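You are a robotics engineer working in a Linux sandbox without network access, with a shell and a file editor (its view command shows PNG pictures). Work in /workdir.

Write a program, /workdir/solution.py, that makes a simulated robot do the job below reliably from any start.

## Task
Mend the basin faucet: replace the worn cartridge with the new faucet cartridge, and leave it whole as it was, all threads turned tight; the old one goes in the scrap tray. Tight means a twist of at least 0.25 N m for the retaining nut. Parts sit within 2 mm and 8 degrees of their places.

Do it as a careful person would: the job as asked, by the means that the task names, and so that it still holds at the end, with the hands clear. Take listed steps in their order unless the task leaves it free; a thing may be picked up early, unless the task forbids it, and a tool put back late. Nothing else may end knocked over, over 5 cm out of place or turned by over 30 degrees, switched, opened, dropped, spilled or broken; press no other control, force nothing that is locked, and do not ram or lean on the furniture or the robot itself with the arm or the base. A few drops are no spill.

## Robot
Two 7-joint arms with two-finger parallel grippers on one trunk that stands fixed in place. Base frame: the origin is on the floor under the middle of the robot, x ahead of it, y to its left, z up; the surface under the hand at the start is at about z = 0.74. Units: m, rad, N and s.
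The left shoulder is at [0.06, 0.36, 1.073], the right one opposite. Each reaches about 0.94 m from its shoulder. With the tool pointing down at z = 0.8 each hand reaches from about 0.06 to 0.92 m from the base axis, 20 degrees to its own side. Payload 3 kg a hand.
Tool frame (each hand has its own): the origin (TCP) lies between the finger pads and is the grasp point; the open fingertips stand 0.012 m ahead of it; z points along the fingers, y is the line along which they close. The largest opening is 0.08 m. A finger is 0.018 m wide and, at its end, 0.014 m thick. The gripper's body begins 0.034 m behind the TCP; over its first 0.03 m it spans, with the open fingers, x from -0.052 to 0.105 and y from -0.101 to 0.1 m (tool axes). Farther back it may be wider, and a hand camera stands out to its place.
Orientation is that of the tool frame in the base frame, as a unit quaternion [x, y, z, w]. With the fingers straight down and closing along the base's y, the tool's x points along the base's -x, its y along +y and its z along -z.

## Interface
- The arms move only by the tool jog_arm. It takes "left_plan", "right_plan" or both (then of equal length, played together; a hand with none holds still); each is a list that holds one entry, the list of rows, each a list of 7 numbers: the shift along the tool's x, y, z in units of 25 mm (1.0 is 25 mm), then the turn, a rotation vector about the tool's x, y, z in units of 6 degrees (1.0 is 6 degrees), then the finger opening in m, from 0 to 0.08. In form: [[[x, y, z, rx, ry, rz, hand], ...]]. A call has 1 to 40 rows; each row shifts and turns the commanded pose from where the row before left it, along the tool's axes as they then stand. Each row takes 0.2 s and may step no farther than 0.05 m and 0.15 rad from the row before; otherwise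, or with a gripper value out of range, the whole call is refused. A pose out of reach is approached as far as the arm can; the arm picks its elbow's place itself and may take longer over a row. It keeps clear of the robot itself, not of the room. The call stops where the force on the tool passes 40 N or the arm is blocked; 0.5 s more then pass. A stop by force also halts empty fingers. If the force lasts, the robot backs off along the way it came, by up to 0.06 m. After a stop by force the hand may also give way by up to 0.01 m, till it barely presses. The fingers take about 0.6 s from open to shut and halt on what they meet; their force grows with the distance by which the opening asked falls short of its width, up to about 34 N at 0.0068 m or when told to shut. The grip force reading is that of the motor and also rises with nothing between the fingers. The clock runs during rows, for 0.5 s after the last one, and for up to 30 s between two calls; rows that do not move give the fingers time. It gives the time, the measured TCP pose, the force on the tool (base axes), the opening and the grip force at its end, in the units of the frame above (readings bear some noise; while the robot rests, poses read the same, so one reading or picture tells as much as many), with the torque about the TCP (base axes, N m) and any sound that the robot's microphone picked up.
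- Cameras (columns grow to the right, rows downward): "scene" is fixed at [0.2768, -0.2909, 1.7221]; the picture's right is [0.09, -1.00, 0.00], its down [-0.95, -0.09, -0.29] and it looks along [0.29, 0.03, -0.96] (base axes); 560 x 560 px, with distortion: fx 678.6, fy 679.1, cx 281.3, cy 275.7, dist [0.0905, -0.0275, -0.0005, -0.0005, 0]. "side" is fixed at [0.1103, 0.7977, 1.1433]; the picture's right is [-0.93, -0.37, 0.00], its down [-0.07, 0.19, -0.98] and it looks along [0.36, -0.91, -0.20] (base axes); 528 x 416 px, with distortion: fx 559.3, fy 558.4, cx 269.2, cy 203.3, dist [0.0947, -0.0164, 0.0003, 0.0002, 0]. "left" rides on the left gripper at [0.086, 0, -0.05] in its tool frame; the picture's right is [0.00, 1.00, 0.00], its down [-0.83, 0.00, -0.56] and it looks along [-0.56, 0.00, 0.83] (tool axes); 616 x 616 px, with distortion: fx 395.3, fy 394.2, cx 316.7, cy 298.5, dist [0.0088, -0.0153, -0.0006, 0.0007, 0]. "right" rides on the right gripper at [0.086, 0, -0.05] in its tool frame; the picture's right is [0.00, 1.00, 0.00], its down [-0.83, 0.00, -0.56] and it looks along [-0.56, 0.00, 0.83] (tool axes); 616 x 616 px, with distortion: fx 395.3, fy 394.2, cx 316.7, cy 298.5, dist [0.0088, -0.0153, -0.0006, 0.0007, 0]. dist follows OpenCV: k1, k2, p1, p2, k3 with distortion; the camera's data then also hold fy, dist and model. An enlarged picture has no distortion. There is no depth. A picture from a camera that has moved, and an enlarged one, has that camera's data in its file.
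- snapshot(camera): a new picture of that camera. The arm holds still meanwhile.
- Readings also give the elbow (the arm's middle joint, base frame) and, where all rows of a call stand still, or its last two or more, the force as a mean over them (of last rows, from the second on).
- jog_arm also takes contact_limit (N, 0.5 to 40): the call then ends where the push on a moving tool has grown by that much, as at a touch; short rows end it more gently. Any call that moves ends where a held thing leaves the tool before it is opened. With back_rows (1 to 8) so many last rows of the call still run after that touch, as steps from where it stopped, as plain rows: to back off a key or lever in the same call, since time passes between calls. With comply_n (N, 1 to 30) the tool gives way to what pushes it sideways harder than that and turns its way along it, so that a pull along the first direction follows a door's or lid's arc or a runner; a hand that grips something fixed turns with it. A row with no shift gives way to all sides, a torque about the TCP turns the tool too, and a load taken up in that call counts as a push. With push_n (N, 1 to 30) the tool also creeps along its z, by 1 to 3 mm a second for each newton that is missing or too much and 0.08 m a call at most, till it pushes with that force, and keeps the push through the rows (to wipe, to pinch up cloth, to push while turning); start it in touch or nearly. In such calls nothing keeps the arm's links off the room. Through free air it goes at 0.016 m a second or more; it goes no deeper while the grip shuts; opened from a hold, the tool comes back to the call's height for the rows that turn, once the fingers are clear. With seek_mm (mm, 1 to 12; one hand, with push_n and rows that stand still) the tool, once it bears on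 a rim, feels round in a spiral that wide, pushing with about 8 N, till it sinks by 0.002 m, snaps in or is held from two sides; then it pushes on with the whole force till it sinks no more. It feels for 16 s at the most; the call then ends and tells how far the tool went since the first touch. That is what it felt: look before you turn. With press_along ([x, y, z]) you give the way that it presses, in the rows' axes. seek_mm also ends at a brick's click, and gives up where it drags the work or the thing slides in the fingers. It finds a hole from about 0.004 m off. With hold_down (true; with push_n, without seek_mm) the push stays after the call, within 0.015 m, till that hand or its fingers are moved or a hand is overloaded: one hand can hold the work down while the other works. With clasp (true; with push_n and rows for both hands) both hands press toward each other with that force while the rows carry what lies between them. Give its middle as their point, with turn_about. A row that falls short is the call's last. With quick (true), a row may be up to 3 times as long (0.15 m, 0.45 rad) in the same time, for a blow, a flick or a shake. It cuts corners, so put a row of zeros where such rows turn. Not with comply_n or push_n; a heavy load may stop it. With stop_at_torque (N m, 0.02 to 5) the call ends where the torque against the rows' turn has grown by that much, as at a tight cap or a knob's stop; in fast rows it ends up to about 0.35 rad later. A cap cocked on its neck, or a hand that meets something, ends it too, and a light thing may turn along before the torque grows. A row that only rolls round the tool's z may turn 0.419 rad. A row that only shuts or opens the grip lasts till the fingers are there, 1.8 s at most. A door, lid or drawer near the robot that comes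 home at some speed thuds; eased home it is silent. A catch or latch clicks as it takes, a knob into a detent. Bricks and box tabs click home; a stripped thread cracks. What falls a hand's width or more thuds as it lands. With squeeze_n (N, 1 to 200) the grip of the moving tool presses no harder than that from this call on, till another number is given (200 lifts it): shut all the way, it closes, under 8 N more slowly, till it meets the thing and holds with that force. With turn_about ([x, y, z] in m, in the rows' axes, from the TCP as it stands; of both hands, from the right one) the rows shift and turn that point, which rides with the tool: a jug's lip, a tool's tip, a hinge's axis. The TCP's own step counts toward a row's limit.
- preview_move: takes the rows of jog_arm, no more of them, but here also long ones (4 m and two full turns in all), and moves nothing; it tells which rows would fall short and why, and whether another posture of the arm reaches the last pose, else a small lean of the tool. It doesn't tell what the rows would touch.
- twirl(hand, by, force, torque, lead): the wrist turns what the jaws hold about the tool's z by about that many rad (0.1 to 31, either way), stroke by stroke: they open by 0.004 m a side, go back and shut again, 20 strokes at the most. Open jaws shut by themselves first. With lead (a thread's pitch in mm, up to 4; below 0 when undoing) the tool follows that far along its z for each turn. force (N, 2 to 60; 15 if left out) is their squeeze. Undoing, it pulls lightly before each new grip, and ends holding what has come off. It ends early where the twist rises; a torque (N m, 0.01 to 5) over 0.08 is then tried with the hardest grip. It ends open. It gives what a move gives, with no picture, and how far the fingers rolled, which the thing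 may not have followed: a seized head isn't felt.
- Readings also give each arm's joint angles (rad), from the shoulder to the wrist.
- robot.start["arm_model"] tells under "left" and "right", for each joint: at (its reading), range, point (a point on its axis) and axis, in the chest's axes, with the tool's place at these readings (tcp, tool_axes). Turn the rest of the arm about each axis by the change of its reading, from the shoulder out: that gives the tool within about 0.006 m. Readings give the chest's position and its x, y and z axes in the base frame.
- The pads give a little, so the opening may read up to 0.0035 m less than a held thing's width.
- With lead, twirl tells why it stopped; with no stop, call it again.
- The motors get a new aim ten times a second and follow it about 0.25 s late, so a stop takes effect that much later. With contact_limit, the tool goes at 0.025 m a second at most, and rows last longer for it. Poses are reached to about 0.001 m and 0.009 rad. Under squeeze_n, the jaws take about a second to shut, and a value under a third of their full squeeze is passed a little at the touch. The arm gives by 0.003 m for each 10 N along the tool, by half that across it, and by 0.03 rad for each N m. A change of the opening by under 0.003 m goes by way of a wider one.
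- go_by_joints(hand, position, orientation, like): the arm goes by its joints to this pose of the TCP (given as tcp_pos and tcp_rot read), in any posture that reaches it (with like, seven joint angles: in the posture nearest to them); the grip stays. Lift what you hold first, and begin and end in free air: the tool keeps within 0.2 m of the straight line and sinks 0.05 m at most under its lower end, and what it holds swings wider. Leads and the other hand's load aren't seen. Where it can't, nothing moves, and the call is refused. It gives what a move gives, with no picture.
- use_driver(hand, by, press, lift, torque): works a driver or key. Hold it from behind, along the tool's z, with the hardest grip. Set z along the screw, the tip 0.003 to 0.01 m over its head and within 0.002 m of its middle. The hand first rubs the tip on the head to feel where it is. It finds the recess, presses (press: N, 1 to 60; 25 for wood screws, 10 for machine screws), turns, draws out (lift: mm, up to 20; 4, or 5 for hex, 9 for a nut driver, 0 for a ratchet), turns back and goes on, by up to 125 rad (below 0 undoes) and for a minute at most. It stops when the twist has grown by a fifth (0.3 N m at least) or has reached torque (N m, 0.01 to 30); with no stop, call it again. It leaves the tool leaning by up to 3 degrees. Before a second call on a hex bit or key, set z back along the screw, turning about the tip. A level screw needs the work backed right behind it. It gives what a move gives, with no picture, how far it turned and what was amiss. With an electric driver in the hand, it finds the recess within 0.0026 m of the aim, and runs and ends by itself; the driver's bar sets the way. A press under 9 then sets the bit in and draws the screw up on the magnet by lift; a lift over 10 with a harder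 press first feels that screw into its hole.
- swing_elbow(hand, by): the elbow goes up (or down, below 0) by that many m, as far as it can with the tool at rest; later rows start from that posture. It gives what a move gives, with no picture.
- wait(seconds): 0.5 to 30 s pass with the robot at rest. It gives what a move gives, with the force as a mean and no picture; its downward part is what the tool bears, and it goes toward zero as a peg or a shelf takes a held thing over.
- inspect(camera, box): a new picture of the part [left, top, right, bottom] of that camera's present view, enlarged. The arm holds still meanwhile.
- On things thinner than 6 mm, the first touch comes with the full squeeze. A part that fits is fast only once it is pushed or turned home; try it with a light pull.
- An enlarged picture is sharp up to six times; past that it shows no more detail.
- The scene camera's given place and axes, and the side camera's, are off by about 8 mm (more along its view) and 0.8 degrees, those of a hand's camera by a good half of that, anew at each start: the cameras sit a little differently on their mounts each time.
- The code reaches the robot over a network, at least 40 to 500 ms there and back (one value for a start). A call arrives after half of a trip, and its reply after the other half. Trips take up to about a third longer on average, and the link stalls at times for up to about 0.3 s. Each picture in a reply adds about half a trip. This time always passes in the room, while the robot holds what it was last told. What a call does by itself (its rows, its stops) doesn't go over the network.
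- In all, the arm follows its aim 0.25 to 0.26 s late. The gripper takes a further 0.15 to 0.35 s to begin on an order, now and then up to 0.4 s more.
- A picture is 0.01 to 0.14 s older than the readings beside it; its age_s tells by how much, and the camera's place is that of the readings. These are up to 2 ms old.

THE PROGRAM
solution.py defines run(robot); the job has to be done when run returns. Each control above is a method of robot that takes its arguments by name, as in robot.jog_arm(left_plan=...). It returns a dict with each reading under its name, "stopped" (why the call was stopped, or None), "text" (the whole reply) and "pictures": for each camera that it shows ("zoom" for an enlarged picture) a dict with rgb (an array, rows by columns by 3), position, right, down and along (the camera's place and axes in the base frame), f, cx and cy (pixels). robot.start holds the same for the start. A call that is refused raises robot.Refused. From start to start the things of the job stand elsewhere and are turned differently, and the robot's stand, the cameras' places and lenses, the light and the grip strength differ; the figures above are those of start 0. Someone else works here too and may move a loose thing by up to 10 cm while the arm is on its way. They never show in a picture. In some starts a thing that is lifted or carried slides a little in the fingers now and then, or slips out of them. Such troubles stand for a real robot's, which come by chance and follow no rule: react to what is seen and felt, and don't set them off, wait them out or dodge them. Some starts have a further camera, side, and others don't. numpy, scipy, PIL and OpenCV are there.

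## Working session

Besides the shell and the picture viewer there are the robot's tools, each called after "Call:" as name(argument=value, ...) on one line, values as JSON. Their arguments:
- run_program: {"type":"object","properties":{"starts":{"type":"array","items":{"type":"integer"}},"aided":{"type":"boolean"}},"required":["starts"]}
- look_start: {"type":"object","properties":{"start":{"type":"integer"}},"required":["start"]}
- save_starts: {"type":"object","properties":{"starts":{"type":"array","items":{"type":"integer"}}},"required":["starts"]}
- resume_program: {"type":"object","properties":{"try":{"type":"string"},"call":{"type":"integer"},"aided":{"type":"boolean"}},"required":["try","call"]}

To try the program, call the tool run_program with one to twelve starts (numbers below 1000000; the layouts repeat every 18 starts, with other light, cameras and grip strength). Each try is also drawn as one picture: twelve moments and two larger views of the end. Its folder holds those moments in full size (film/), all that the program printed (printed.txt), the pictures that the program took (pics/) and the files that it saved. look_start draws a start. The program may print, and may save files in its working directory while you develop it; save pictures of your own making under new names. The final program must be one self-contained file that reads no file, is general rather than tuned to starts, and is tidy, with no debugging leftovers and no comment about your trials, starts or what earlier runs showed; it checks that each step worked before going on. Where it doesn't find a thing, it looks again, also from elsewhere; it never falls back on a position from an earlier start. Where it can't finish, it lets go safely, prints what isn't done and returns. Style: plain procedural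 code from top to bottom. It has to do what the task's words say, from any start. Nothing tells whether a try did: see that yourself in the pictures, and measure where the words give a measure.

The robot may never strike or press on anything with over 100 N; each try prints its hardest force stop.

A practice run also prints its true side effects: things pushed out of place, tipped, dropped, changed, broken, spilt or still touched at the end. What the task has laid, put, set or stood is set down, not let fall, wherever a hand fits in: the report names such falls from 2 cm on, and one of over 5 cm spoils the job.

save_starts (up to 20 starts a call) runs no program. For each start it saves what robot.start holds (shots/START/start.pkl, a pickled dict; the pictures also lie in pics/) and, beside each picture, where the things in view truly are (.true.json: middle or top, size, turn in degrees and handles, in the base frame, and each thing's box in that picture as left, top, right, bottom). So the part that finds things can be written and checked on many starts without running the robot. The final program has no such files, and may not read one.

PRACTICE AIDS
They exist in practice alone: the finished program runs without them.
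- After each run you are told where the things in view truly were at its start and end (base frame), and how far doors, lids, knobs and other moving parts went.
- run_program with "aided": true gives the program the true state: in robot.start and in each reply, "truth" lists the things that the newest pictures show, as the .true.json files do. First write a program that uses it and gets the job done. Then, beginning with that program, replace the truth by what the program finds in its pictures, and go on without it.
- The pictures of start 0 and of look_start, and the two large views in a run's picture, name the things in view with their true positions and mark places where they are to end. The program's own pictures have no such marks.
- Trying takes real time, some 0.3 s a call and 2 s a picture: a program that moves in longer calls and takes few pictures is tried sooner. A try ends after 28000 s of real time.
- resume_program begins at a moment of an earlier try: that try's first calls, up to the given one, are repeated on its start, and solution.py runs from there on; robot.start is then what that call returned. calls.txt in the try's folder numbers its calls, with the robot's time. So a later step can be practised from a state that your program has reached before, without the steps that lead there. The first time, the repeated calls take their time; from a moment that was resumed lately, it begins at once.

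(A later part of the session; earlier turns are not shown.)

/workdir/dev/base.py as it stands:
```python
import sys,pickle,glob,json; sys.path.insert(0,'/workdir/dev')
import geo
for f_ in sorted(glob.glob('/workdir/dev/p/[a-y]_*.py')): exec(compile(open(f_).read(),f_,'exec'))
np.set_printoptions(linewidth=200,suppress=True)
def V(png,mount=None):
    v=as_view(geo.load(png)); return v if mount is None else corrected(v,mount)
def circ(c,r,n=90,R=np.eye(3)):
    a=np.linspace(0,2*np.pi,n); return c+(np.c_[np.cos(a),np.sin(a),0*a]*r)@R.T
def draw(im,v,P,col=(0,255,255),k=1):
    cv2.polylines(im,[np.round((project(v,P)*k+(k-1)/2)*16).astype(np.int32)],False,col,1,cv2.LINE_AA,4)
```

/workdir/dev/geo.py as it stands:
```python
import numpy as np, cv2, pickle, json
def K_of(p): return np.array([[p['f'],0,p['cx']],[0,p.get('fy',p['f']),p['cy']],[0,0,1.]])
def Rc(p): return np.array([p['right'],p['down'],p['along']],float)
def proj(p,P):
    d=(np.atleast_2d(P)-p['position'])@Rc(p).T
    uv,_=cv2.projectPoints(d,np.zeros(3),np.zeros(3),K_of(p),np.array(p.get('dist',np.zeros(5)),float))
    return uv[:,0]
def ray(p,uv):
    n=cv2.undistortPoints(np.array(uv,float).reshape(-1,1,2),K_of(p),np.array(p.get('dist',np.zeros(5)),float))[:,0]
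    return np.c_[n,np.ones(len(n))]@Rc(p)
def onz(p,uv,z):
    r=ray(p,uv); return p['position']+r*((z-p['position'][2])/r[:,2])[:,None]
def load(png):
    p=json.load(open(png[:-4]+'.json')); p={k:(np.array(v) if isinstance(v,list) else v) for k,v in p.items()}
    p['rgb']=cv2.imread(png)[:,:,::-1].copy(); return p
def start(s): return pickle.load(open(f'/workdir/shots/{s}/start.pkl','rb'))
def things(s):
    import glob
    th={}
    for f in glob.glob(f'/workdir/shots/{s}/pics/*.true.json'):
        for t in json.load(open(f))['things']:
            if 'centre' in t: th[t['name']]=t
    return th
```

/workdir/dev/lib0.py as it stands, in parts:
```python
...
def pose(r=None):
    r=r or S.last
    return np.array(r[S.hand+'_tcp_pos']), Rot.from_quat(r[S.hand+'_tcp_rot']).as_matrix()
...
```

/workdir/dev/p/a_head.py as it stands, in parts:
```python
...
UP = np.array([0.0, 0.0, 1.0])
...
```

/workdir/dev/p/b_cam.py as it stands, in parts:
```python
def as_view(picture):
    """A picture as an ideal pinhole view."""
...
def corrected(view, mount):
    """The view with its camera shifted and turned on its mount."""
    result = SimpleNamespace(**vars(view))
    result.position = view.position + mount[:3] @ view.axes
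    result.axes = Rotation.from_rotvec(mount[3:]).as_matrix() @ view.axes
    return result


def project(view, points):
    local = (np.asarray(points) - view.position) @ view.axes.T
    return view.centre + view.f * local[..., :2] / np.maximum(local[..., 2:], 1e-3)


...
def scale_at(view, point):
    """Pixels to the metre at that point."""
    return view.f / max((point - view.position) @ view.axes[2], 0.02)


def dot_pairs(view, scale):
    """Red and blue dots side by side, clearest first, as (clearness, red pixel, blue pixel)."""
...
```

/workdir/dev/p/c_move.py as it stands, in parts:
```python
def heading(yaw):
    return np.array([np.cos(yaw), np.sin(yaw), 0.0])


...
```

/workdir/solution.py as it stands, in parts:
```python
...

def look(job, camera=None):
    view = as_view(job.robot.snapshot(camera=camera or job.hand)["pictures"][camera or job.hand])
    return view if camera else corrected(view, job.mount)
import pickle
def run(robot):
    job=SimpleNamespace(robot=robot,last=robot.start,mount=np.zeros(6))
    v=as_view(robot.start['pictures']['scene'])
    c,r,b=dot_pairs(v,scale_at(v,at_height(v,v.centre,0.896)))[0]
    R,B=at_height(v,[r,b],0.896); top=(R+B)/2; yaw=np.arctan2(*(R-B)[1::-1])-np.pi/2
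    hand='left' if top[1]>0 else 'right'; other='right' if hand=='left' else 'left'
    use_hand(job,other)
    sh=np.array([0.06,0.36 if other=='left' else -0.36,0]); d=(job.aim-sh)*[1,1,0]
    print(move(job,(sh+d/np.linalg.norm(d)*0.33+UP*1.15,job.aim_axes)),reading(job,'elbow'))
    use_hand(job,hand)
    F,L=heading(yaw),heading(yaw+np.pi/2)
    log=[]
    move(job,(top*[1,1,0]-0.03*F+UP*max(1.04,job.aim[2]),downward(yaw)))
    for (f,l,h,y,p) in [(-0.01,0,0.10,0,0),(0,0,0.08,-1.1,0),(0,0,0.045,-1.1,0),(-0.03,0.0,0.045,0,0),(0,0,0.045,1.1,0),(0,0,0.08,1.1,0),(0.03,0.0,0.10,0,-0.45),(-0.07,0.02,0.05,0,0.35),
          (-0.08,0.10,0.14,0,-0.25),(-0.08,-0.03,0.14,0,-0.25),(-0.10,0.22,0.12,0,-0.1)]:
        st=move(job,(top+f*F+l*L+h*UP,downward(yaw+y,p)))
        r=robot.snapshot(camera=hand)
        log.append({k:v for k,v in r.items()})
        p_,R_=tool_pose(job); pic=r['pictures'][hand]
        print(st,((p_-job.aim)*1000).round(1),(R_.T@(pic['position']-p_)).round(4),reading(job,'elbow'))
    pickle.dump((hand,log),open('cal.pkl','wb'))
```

View /workdir/pics/m.png

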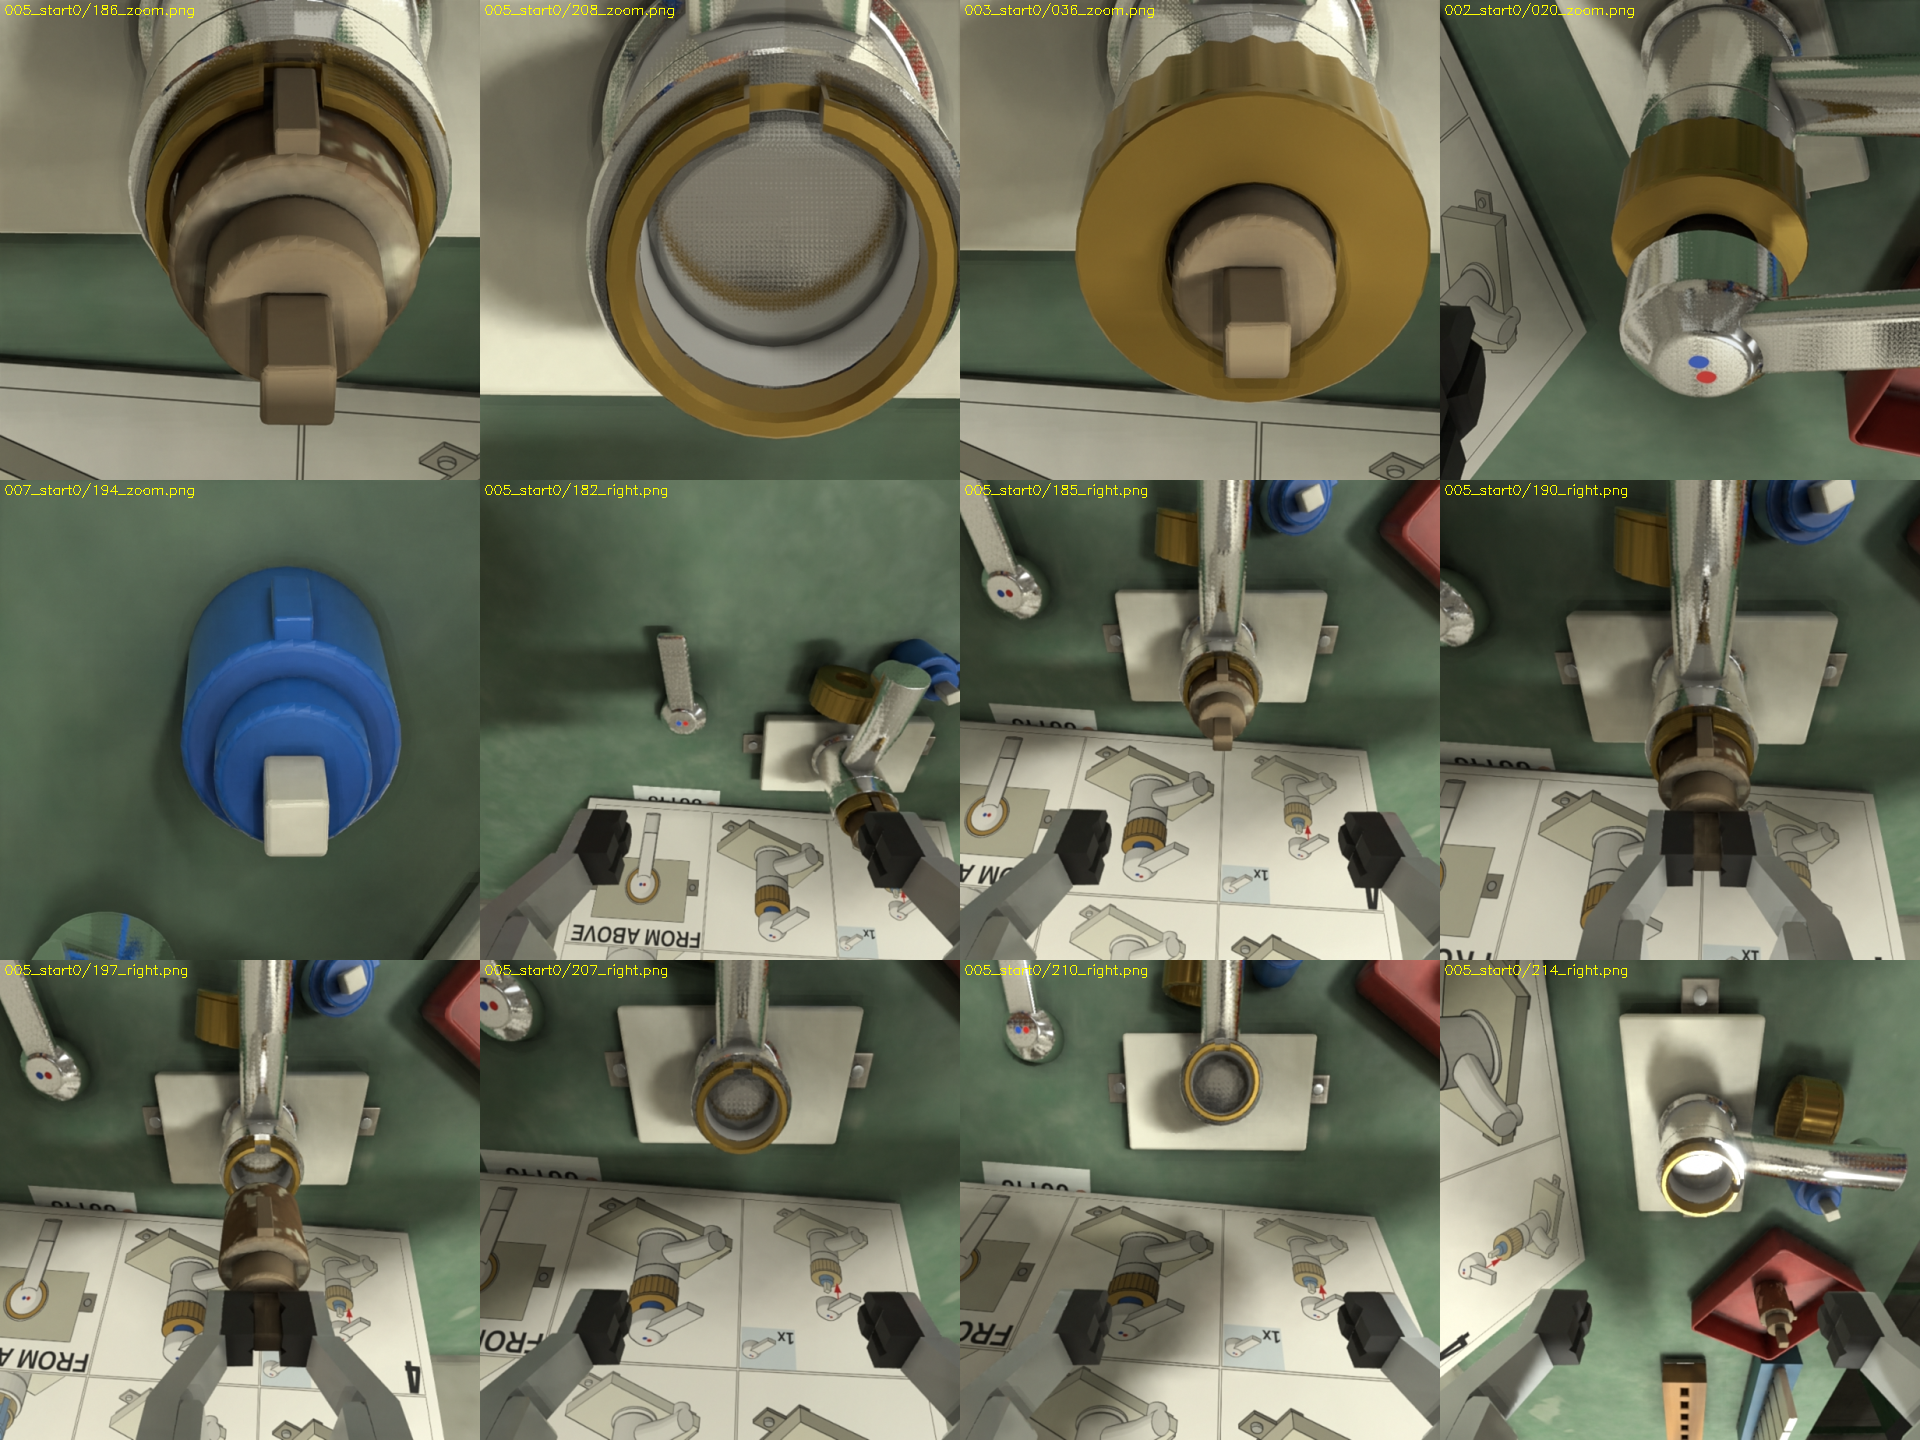

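```bash
cd /workdir; cat > dev/t_col.py <<'E'
exec(open('dev/base.py').read())
ims=[]
for s in [1,5,6,7,12,17]:
    hand,log=pickle.load(open(f'runs/009_start{s}/cal.pkl','rb'))
    row=[]
    v=as_view(log[8]['pictures'][hand])
    rgb=cv2.GaussianBlur(v.rgb.astype(np.float32),(0,0),1.0)
    L=np.log(rgb+6)
    a=L[...,0]-L[...,1]; b=L[...,2]-L[...,1]
    m=np.median(a[60:250,50:350]),np.median(b[60:250,50:350])
    print(s,m,a[60:250,50:250].std(),b[60:250,50:250].std(), 'finger',np.median(a[520:560,10:40]),np.median(b[520:560,10:40]))
    d=np.hypot(a-m[0],b-m[1])
    ims.append(np.vstack([cv2.resize(v.rgb[:,:,::-1],(320,320)),cv2.resize(cv2.applyColorMap(np.clip(d/0.4*255,0,255).astype(np.uint8),cv2.COLORMAP_JET),(320,320))]))
cv2.imwrite('pics/m.png',np.hstack(ims))
E
python3 dev/t_col.py
```

```text
1 (np.float32(-0.14984858), np.float32(-0.19835615)) 0.10629796 0.1476006 finger 0.09923935 -0.10224128
5 (np.float32(-0.12558842), np.float32(-0.24677563)) 0.0902061 0.061668184 finger 0.032687187 -0.1138823
6 (np.float32(-0.11989212), np.float32(-0.2277782)) 0.038946245 0.021107286 finger 0.07162094 -0.08927202
7 (np.float32(-0.08926487), np.float32(-0.20412755)) 0.2758599 0.08787562 finger 0.105556965 -0.082365036
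12 (np.float32(-0.14955807), np.float32(-0.19482923)) 0.11698837 0.09448571 finger -0.00025844574 -0.060431242
17 (np.float32(-0.13630342), np.float32(-0.21394873)) 0.07812037 0.08820917 finger 0.043257475 -0.06638098
```

View /workdir/pics/m.png

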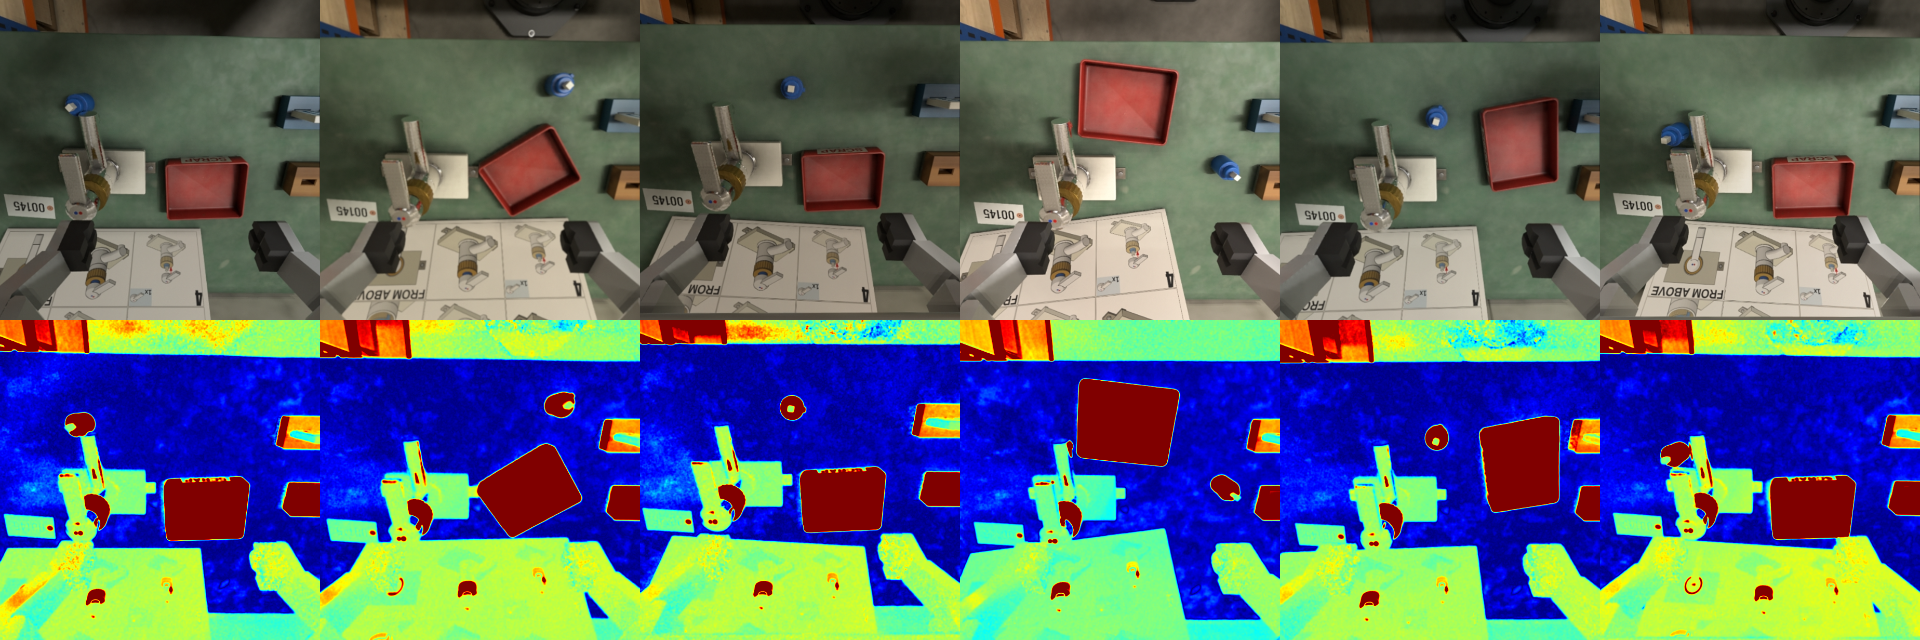

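```bash
cd /workdir; cat > dev/t_lever.py <<'E'
exec(open('dev/base.py').read())
ims=[]
hand,log=pickle.load(open('runs/009_start5/cal.pkl','rb')); m=np.load('runs/009_start5/mount.npy')
A=np.array([0.59,-0.32,0.74]); top=A+UP*0.1487
O=[]
for r in log:
    v=as_view(r['pictures'][hand]); u=project(v,top)
    pr=[p for p in dot_pairs(v,scale_at(v,top)) if np.linalg.norm(p[1]-u)<60]
    if pr: O.append((v,np.array(pr[0][1:])))
def res(x):
    d=top+np.outer([1,-1],heading(np.pi/2))*0.003
    return np.r_[np.concatenate([((project(corrected(v,x[:6]),d)-uv)/scale_at(v,top)*1e4).ravel() for v,uv in O])]
f=least_squares(res,np.zeros(6),x_scale=0.001); m=f.x; print(m,np.abs(f.fun).max())
def drum(r,b,t,r2=None):
    return np.vstack([circ(UP*b,r,25),circ(UP*t,r2 or r,25)])
def block(x0,x1,h,b,t,rise=0):
    return np.array([[x,y,z+(rise if x==x1 else 0)] for x in (x0,x1) for y in (-h,h) for z in (b,t)])
sol=[drum(.021,.124,.140),drum(.021,.140,.1487,.012),block(.012,.083,.0105,.139,.146,.0095),
     block(-.045,.045,.07,0,.012),drum(.024,0,.084),drum(.027,.087,.111),block(.02,.112,.0115,.045,.068,.012)]
for i in (1,2,4,5,7,10):
    v=corrected(as_view(log[i]['pictures'][hand]),m); im=cv2.resize(v.rgb[:,:,::-1],None,fx=2,fy=2,interpolation=cv2.INTER_CUBIC)
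    for s in sol:
        P=A+s*[-1,-1,1]; uv=project(v,P)*2+.5
        cv2.polylines(im,[np.round(cv2.convexHull(uv.astype(np.float32))*16).astype(np.int32)],True,(0,255,255),1,cv2.LINE_AA,4)
    c=project(v,A+[-.035,0,.08])*2; c=np.clip(c,320,1232-320).astype(int)
    ims.append(im[c[1]-320:c[1]+320,c[0]-320:c[0]+320])
cv2.imwrite('pics/m.png',np.vstack([np.hstack(ims[:3]),np.hstack(ims[3:])]))
E
python3 dev/t_lever.py
```

```text
[ 0.00089876 -0.0005588  -0.00365412 -0.00211871 -0.00293481 -0.00018999] 3.5076185455661046
```

View /workdir/pics/m.png

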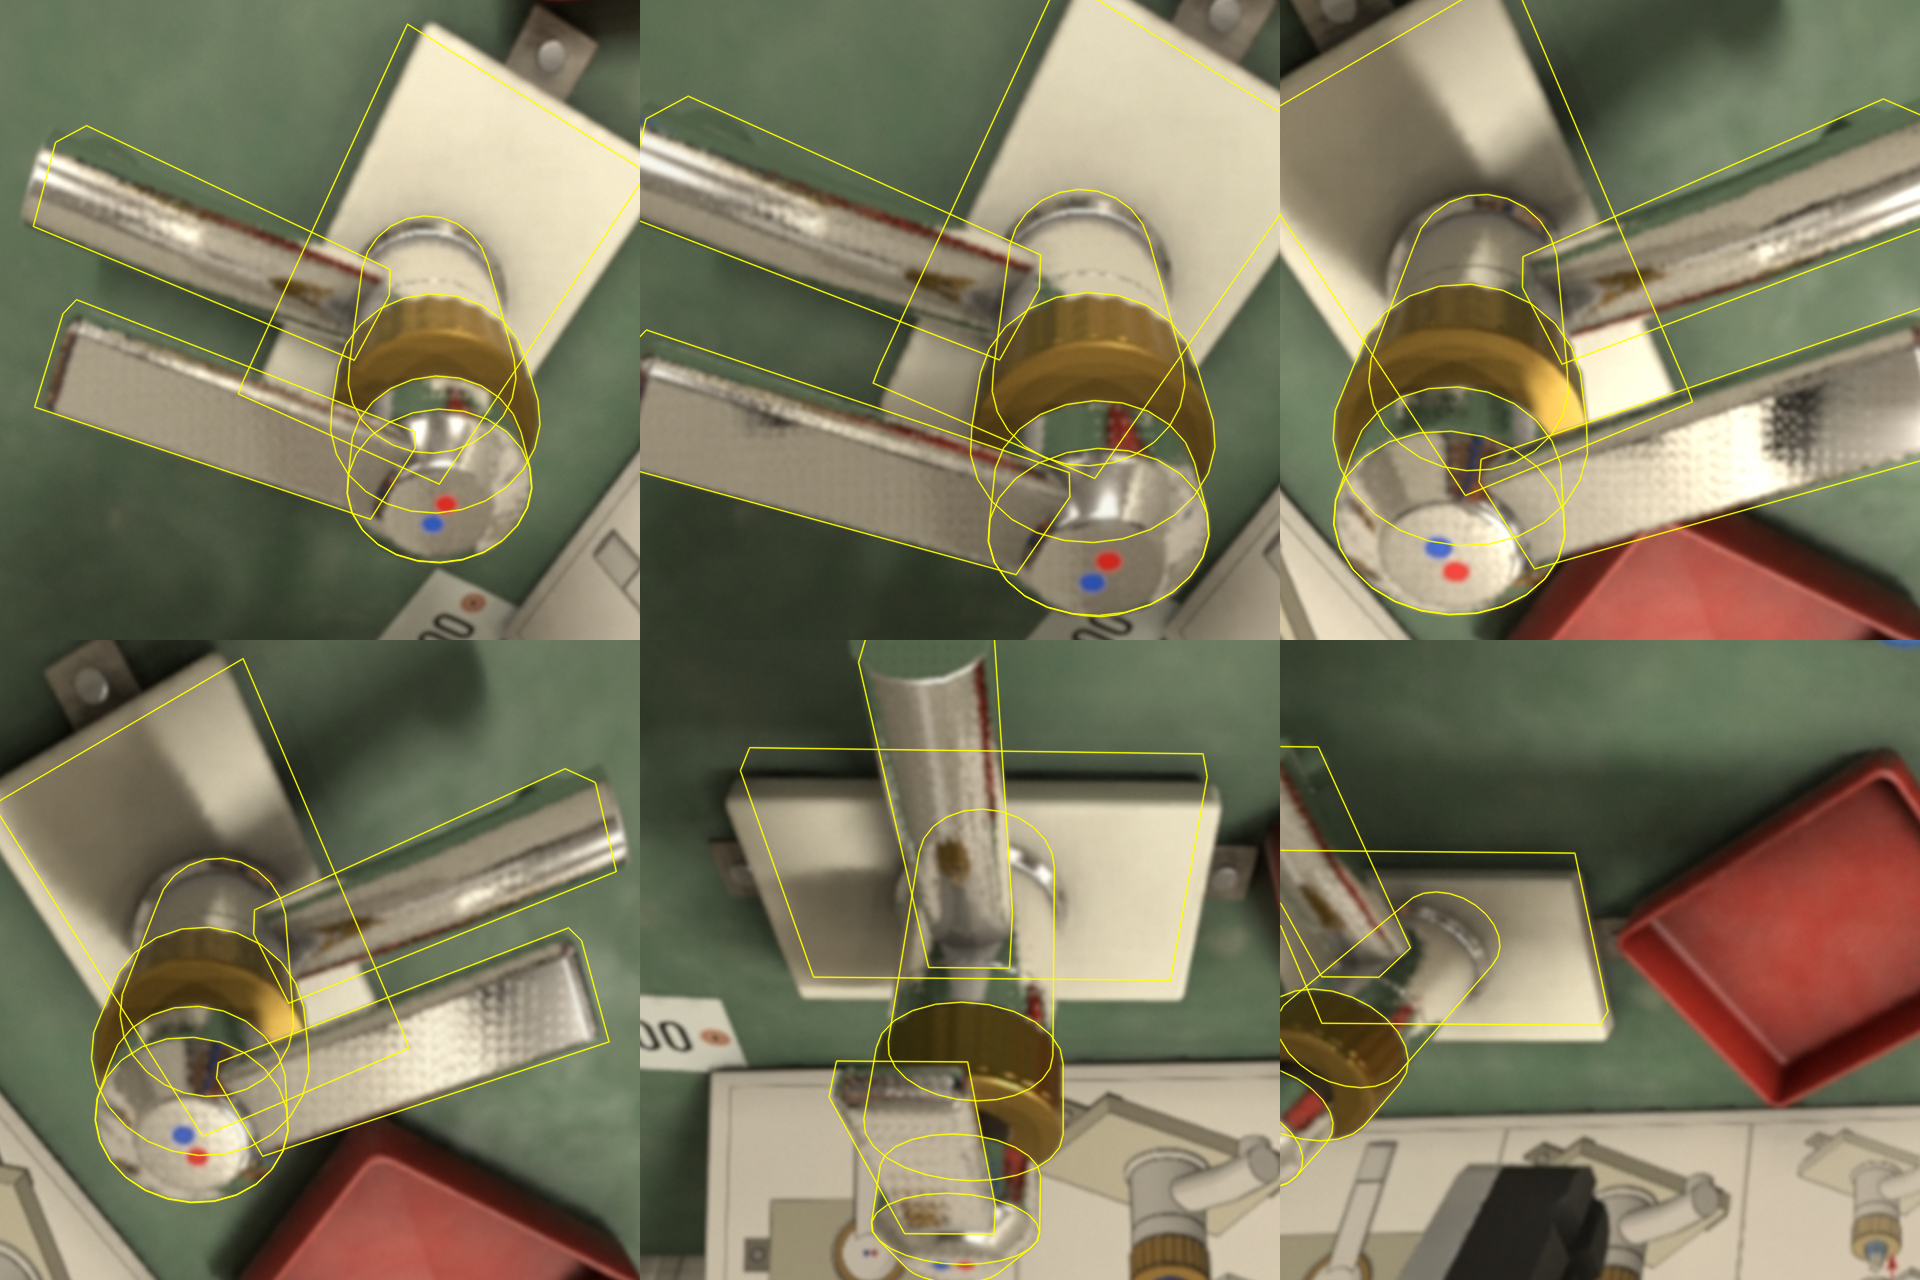

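```bash
cd /workdir; df -h . | tail -1; du -sh runs; cat > dev/p/a_head.py <<'E'
"""Replaces the cartridge of a basin faucet with one hand, guided by that hand's camera."""
from types import SimpleNamespace

import cv2
import numpy as np
from scipy.optimize import least_squares, minimize
from scipy.spatial.transform import Rotation

UP = np.array([0.0, 0.0, 1.0])
FINGERTIP = 0.012
DOT_GAP, DOT_RADIUS = 0.006, 0.0025
HUB_HEIGHT = 0.0247
LEVER_SEAT, NUT_SEAT, CARTRIDGE_SEAT = 0.124, 0.087, 0.070
THREAD_PITCH = 0.0015
TIGHT = 0.45
CELL, MAP_SIZE = 0.004, 280


class GiveUp(Exception):
    """The job cannot go on."""


class Slipped(Exception):
    """The part has left the fingers, or no longer sits well in them."""


# ---------------------------------------------------------------- shapes
# A thing is a list of convex solids. Its origin is the middle of its foot, x points to its front, z up.

def drum(radius, bottom, top, top_radius=None):
    angles = np.linspace(0, 2 * np.pi, 32, endpoint=False)
    return np.array([[r * np.cos(a), r * np.sin(a), z]
                     for r, z in ((radius, bottom), (top_radius or radius, top)) for a in angles])


def block(xs, ys, zs, rise=0.0):
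    return np.array([[x, y, z + rise * (x == xs[1])] for x in xs for y in ys for z in zs])


def thing(name, solids, **more):
    return SimpleNamespace(name=name, solids=solids, position=None, axes=np.eye(3), **more)


def make_things(job):
    job.faucet = thing("faucet", [
        block((-0.041, 0.041), (-0.073, 0.073), (0, 0.018)), block((-0.012, 0.012), (-0.091, 0.091), (0, 0.006)),
        drum(0.026, 0, 0.084), drum(0.0215, 0.084, 0.093),
        block((0.02, 0.114), (-0.012, 0.012), (0.045, 0.069), 0.012)])
    job.tray = thing("scrap tray", [
        block((-0.075, 0.075), (-0.06, 0.06), (0, 0.004)),
        *[block((-0.075, 0.075), (0.056 * side, 0.06 * side), (0, 0.035)) for side in (-1, 1)],
        *[block((0.071 * side, 0.075 * side), (-0.06, 0.06), (0, 0.035)) for side in (-1, 1)]])
    job.lever = thing("lever", [
        drum(0.021, 0, 0.016), drum(0.021, 0.016, HUB_HEIGHT, 0.012),
        block((0.012, 0.082), (-0.0105, 0.0105), (0.017, 0.022), 0.0095)],
        seat=LEVER_SEAT, hold=0.014, width=0.042, opening=0.066, radius=0.021, middle=0.012)
    job.nut = thing("nut", [drum(0.027, 0, 0.024)],
                    seat=NUT_SEAT, hold=0.018, width=0.054, opening=0.076, radius=0.027, middle=0.012)
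    job.old, job.new = [thing(name, [
        drum(0.0175, 0, 0.04), drum(0.012, 0.04, 0.05), block((-0.0045, 0.0045), (-0.0045, 0.0045), (0.05, 0.066)),
        block((0.017, 0.0205), (-0.003, 0.003), (0.016, 0.038))],
        seat=CARTRIDGE_SEAT, hold=0.063, width=0.009, opening=0.03, radius=0.0175, middle=0.024)
        for name in ("worn cartridge", "new cartridge")]
    job.parts = [job.lever, job.nut, job.old, job.new]


def placed(solids, position, axes):
    return [position + solid @ axes.T for solid in solids]


def heading(yaw):
    return np.array([np.cos(yaw), np.sin(yaw), 0.0])


def yaw_of(direction):
    return np.arctan2(direction[1], direction[0])


def wrap(angle):
    return (angle + np.pi) % (2 * np.pi) - np.pi


def turned(rotation_vector):
    return Rotation.from_rotvec(rotation_vector).as_matrix()


def turn_between(axes, other_axes):
    return Rotation.from_matrix(axes.T @ other_axes).as_rotvec()


def downward(yaw, pitch=0.0):
    """Tool axes: fingers down, the camera looking toward yaw. Pitch above 0 leans the fingers that way."""
    return Rotation.from_euler("ZY", [yaw, np.pi - pitch]).as_matrix()
E
cat > dev/p/c_move.py <<'E'


# ---------------------------------------------------------------- moving

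def reading(job, name):
    return np.array(job.last[job.hand + "_" + name])


def tool_pose(job):
    return reading(job, "tcp_pos"), Rotation.from_quat(reading(job, "tcp_rot")).as_matrix()


def use_hand(job, hand):
    job.hand = hand
    job.aim, job.aim_axes = tool_pose(job)
    job.opening = float(np.clip(reading(job, "grip_width"), 0, 0.08))


def rows_between(start, start_axes, end, end_axes, opening, step, turn_step):
    """Rows along a straight line, eased in and out."""
    turn = turn_between(start_axes, end_axes)
    count = max(1, int(np.ceil(max(np.linalg.norm(end - start) / step, np.linalg.norm(turn) / turn_step))))
    shares = np.ones(count)
    if np.linalg.norm(end - start) > 0.012 and step > 0.006:
        shares = np.r_[0.4, np.ones(max(count - 1, 1)), 0.5, 0.15]
    rows, axes = [], start_axes
    for share in shares / shares.sum():
        rows.append([*(axes.T @ (end - start) * share / 0.025), *(turn * share / np.radians(6)), opening])
        axes = axes @ turned(turn * share)
    return rows


def jog(job, rows, **options):
    """Plays rows and keeps track of the commanded pose; tells why they were stopped, or None."""
    for first in range(0, len(rows), 40):
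        batch = [[float(value) for value in row] for row in rows[first:first + 40]]
        job.last = job.robot.jog_arm(**{job.hand + "_plan": [batch]}, **options)
        for row in batch:
            job.aim = job.aim + job.aim_axes @ np.array(row[:3]) * 0.025
            job.aim_axes = job.aim_axes @ turned(np.array(row[3:6]) * np.radians(6))
        position, axes = tool_pose(job)
        astray = np.linalg.norm(position - job.aim) > 0.003 or np.abs(axes - job.aim_axes).max() > 0.025
        if job.last["stopped"] or astray or "push_n" in options:
            job.aim, job.aim_axes = position, axes
        if job.held and reading(job, "grip_width") < job.held_width - 0.005:
            raise Slipped
        if job.last["stopped"]:
            return job.last["stopped"]
    return None


def move(job, *poses, step=0.035, turn_step=0.14, **options):
    """Straight lines through the poses, each (position, axes)."""
    rows, start, start_axes = [], job.aim, job.aim_axes
    for end, end_axes in poses:
        rows += rows_between(start, start_axes, end, end_axes, job.opening, step, turn_step)
        start, start_axes = end, end_axes
    return jog(job, rows, **options)


def shift(job, by, **options):
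    return move(job, (job.aim + by, job.aim_axes), **options)


def settle(job, position, axes):
    """Goes to a pose near by and corrects what the arm falls short of it."""
    move(job, (position, axes), step=0.01)
    for _ in range(3):
        now, now_axes = tool_pose(job)
        turn = turn_between(now_axes, axes)
        if np.linalg.norm((position - now)[:2]) < 0.0004 and np.linalg.norm(turn) < 0.012:
            break
        move(job, (job.aim + 0.8 * (position - now), job.aim_axes @ turned(0.8 * turn)), step=0.002)


def set_fingers(job, opening):
    job.opening = opening
    jog(job, [[0, 0, 0, 0, 0, 0, opening]])
    return float(reading(job, "grip_width"))


def lower_to(job, z, force=4.0, step=0.003):
    """Goes straight down until something is touched or z is reached; tells whether it touched."""
    return bool(shift(job, UP * (z - job.aim[2]), step=step, contact_limit=force))
E
cat > dev/p/d_map.py <<'E'


# ---------------------------------------------------------------- room on the table

def cells(job, points):
    return (np.asarray(points)[..., :2] - job.corner) / CELL


def map_table(job, views):
    """Heights of what stands about: space is empty where some picture shows the table through it."""
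    levels = np.arange(0, 0.28, 0.01)
    empty = np.zeros((len(levels), MAP_SIZE, MAP_SIZE), bool)
    corners = np.float32([[-20, -20], [20, -20], [20, 20], [-20, 20]])
    for view in views:
        clear = np.maximum(np.maximum(shade(job, view, "table"), shade(job, view, "red")), shade(job, view, "blue"))
        clear = cv2.morphologyEx(np.uint8(clear > 0.5), cv2.MORPH_CLOSE, np.ones((5, 5)))
        clear = cv2.morphologyEx(clear, cv2.MORPH_OPEN, np.ones((11, 11)))
        grid = job.corner + CELL * np.stack(np.meshgrid(np.arange(MAP_SIZE), np.arange(MAP_SIZE)), -1)
        for index, level in enumerate(levels):
            points = np.dstack([grid, np.full(grid.shape[:2], job.table + level)])
            empty[index] |= cv2.remap(clear, np.float32(project(view, points)), None, cv2.INTER_NEAREST) > 0
    heights = np.float32(np.where(empty.any(0), levels[empty.argmax(0)], levels[-1]))
    regions = cv2.connectedComponentsWithStats(np.uint8(empty[0]))
    bare = regions[1] == 1 + regions[2][1:, cv2.CC_STAT_AREA].argmax()
    top = cv2.fillConvexPoly(np.zeros(bare.shape, np.uint8), cv2.convexHull(cv2.findNonZero(np.uint8(bare))), 1)
    job.edge_distance = cv2.distanceTransform(top, cv2.DIST_L2, 5) * CELL
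    heights[job.edge_distance < 0.015] = 0
    near_faucet = cv2.dilate(footprint(job, placed(job.faucet.solids, job.faucet.position, job.faucet.axes)),
                             np.ones((9, 9)))
    heights[near_faucet > 0] = 0
    job.heights = cv2.morphologyEx(heights, cv2.MORPH_OPEN, np.ones((3, 3)))


def footprint(job, solids):
    heights = np.zeros((MAP_SIZE, MAP_SIZE), np.float32)
    for solid in solids:
        outline = cv2.convexHull(np.int32(np.round(cells(job, solid))))
        top = float(solid[:, 2].max() - job.table)
        heights = np.maximum(heights, cv2.fillConvexPoly(np.zeros_like(heights), outline, top))
    return heights


def height_map(job, spread, without=()):
    """Heights of all things but those named and the held one, each widened by spread."""
    solids = []
    for item in (job.faucet, job.tray, *job.parts):
        if item.position is not None and all(item is not other for other in (job.held, *without)):
            solids += placed(item.solids, item.position, item.axes)
    size = 2 * round(spread / CELL) + 1
    return cv2.dilate(np.maximum(job.heights, footprint(job, solids)),
                      cv2.getStructuringElement(cv2.MORPH_ELLIPSE, (size, size)))


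def lattice(xs, ys, zs):
    return np.stack(np.meshgrid(xs, ys, zs), -1).reshape(-1, 3)


def hand_points(opening):
    """Points on the side of the hand that may meet something, in tool axes."""
    points = [lattice(np.linspace(-0.052, 0.105, 17), np.linspace(-0.101, 0.101, 21), [-0.034]),
              lattice([-0.06, 0.11], np.linspace(-0.101, 0.101, 11), [-0.064, -0.1])]
    for z, thickness in ((FINGERTIP, 0.014), (-0.008, 0.017), (-0.022, 0.024)):
        ys = opening / 2 + np.linspace(0, thickness, 3)
        points.append(lattice([-0.009, 0, 0.009], np.r_[ys, -ys], [z]))
    return np.vstack(points)


def part_points(part, position, axes):
    """Points all over a part."""
    points = []
    for solid in placed(part.solids, position, axes):
        half = len(solid) // 2
        points += [solid[:half] + share * (solid[half:] - solid[:half]) for share in np.linspace(0, 1, 7)]
    return np.vstack(points)


def map_value(job, grid, points):
    index = np.clip(np.int32(np.round(cells(job, points))), 0, MAP_SIZE - 1)
    return grid[index[..., 1], index[..., 0]]


def clearance(job, heights, points, position, axes):
    """How far these points of the tool are above whatever is under them."""
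    points = position + points @ axes.T
    return (points[:, 2] - job.table - map_value(job, heights, points)).min()


def travel(job, goal, axes):
    """Goes to the goal, or to the lowest safe place above it. What it holds stays as low as it can."""
    heights = height_map(job, 0.012)
    points = hand_points(job.held_width if job.held else job.opening)
    if job.held:
        points = np.vstack([points, part_points(job.held, *job.in_hand)])
    neutral = downward(job.neutral)
    first, last = turn_between(neutral, job.aim_axes), turn_between(neutral, axes)
    count = 2 + int(max(np.linalg.norm((goal - job.aim)[:2]) / 0.008, np.linalg.norm(last - first) / 0.07))
    path = [(job.aim + share * (goal - job.aim), neutral @ turned(first + share * (last - first)))
            for share in np.linspace(0, 1, count)]
    floors = np.array([pose[0][2] - clearance(job, heights, points, *pose) + 0.012 for pose in path])
    floors[0], floors[-1] = max(floors[0], job.aim[2]), max(floors[-1], goal[2])
    levels = np.minimum(np.maximum.accumulate(floors), np.maximum.accumulate(floors[::-1])[::-1])
    levels = np.maximum(levels[1:], levels[:-1]) if job.held else np.full(count - 1, floors.max())
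    poses, begin = [], 0
    for end in range(1, count):
        if end in (count // 2, count - 1) and np.linalg.norm(last - first) > 2 or end == count - 1 \
                or np.ptp(levels[begin:end + 1]) > 0.015:
            level = levels[begin:end].max()
            poses += [(np.r_[path[i][0][:2], level], path[i][1]) for i in (begin, end)]
            begin = end
    poses.append((np.r_[goal[:2], floors[-1]], axes))
    stopped = move(job, *poses, step=0.022 if job.held else 0.035)
    if stopped:
        raise GiveUp("the arm was stopped on its way: " + stopped)
E
sed -i '/corners = np.float32/d' dev/p/d_map.py
python3 - <<'E'
s=open('/workdir/dev/p/b_cam.py').read()
if 'pictures\n' not in s[:120]:
    s='\n\n# ---------------------------------------------------------------- pictures\n'+s[1:]
s=s.replace("Rotation.from_rotvec(mount[3:]).as_matrix() @ view.axes","turned(mount[3:]) @ view.axes")
s+='''

def look(job, camera=None):
    view = as_view(job.robot.snapshot(camera=camera or job.hand)["pictures"][camera or job.hand])
    return view if camera else corrected(view, job.mount)


def tints(view):
    """Redness and blueness of each pixel, whatever its brightness."""
    logs = np.log(cv2.GaussianBlur(view.rgb.astype(np.float32), (0, 0), 0.8) + 6)
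    return logs[..., [0, 2]] - logs[..., [1]]


def shade(job, view, colour):
    """How surely each pixel has that colour, from 0 to 1."""
    red, blue = np.moveaxis(tints(view), 2, 0)
    if colour == "table":
        excess = 0.11 - np.hypot(red - job.table_tint[0], blue - job.table_tint[1])
        return np.clip(0.5 + excess / 0.08, 0, 1)
    excess = {"red": np.minimum(red - 0.45, blue + 0.35),
              "blue": blue - red - 0.55,
              "brass": np.minimum(-blue - 0.55, np.minimum(red, 0.6 - red) + 0.1)}[colour]
    return np.clip(0.5 + excess / 0.3, 0, 1)
'''
open('/workdir/dev/p/b_cam.py','w').write(s)
E
cat > dev/t_map.py <<'E'
exec(open('dev/base.py').read())
import time
ims=[]
for s in [1,5,6,7,12,17]:
    hand,log=pickle.load(open(f'runs/009_start{s}/cal.pkl','rb')); x=np.load(f'runs/009_start{s}/mount.npy')
    job=SimpleNamespace(table=x[8]-0.1487,held=None); make_things(job)
    job.faucet.position=np.r_[x[6:8],job.table]; job.faucet.axes=turned(UP*(x[9]+np.pi)); job.corner=x[6:8]-CELL*MAP_SIZE/2
    views=[corrected(as_view(log[i]['pictures'][hand]),x[:6]) for i in (0,1,2,3,4,5,8,9,10)]
    job.table_tint=np.median(tints(views[-2])[60:250,50:250].reshape(-1,2),0)
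    t=time.time(); map_table(job,views); print(time.time()-t)
    H=height_map(job,0); im=cv2.applyColorMap(np.clip(H/0.15*255,0,255).astype(np.uint8),cv2.COLORMAP_JET); im[job.edge_distance==0]=0
    ims.append(cv2.resize(im,None,fx=2,fy=2,interpolation=0))
cv2.imwrite('pics/m.png',np.vstack([np.hstack(ims[:3]),np.hstack(ims[3:])]))
E
python3 dev/t_map.py
```

```text
/dev/vda        252G  1.7G   80G   3% /
199M	runs
1.8434791564941406
1.8217058181762695
1.7450733184814453
2.214064359664917
2.3267645835876465
2.065406322479248
```

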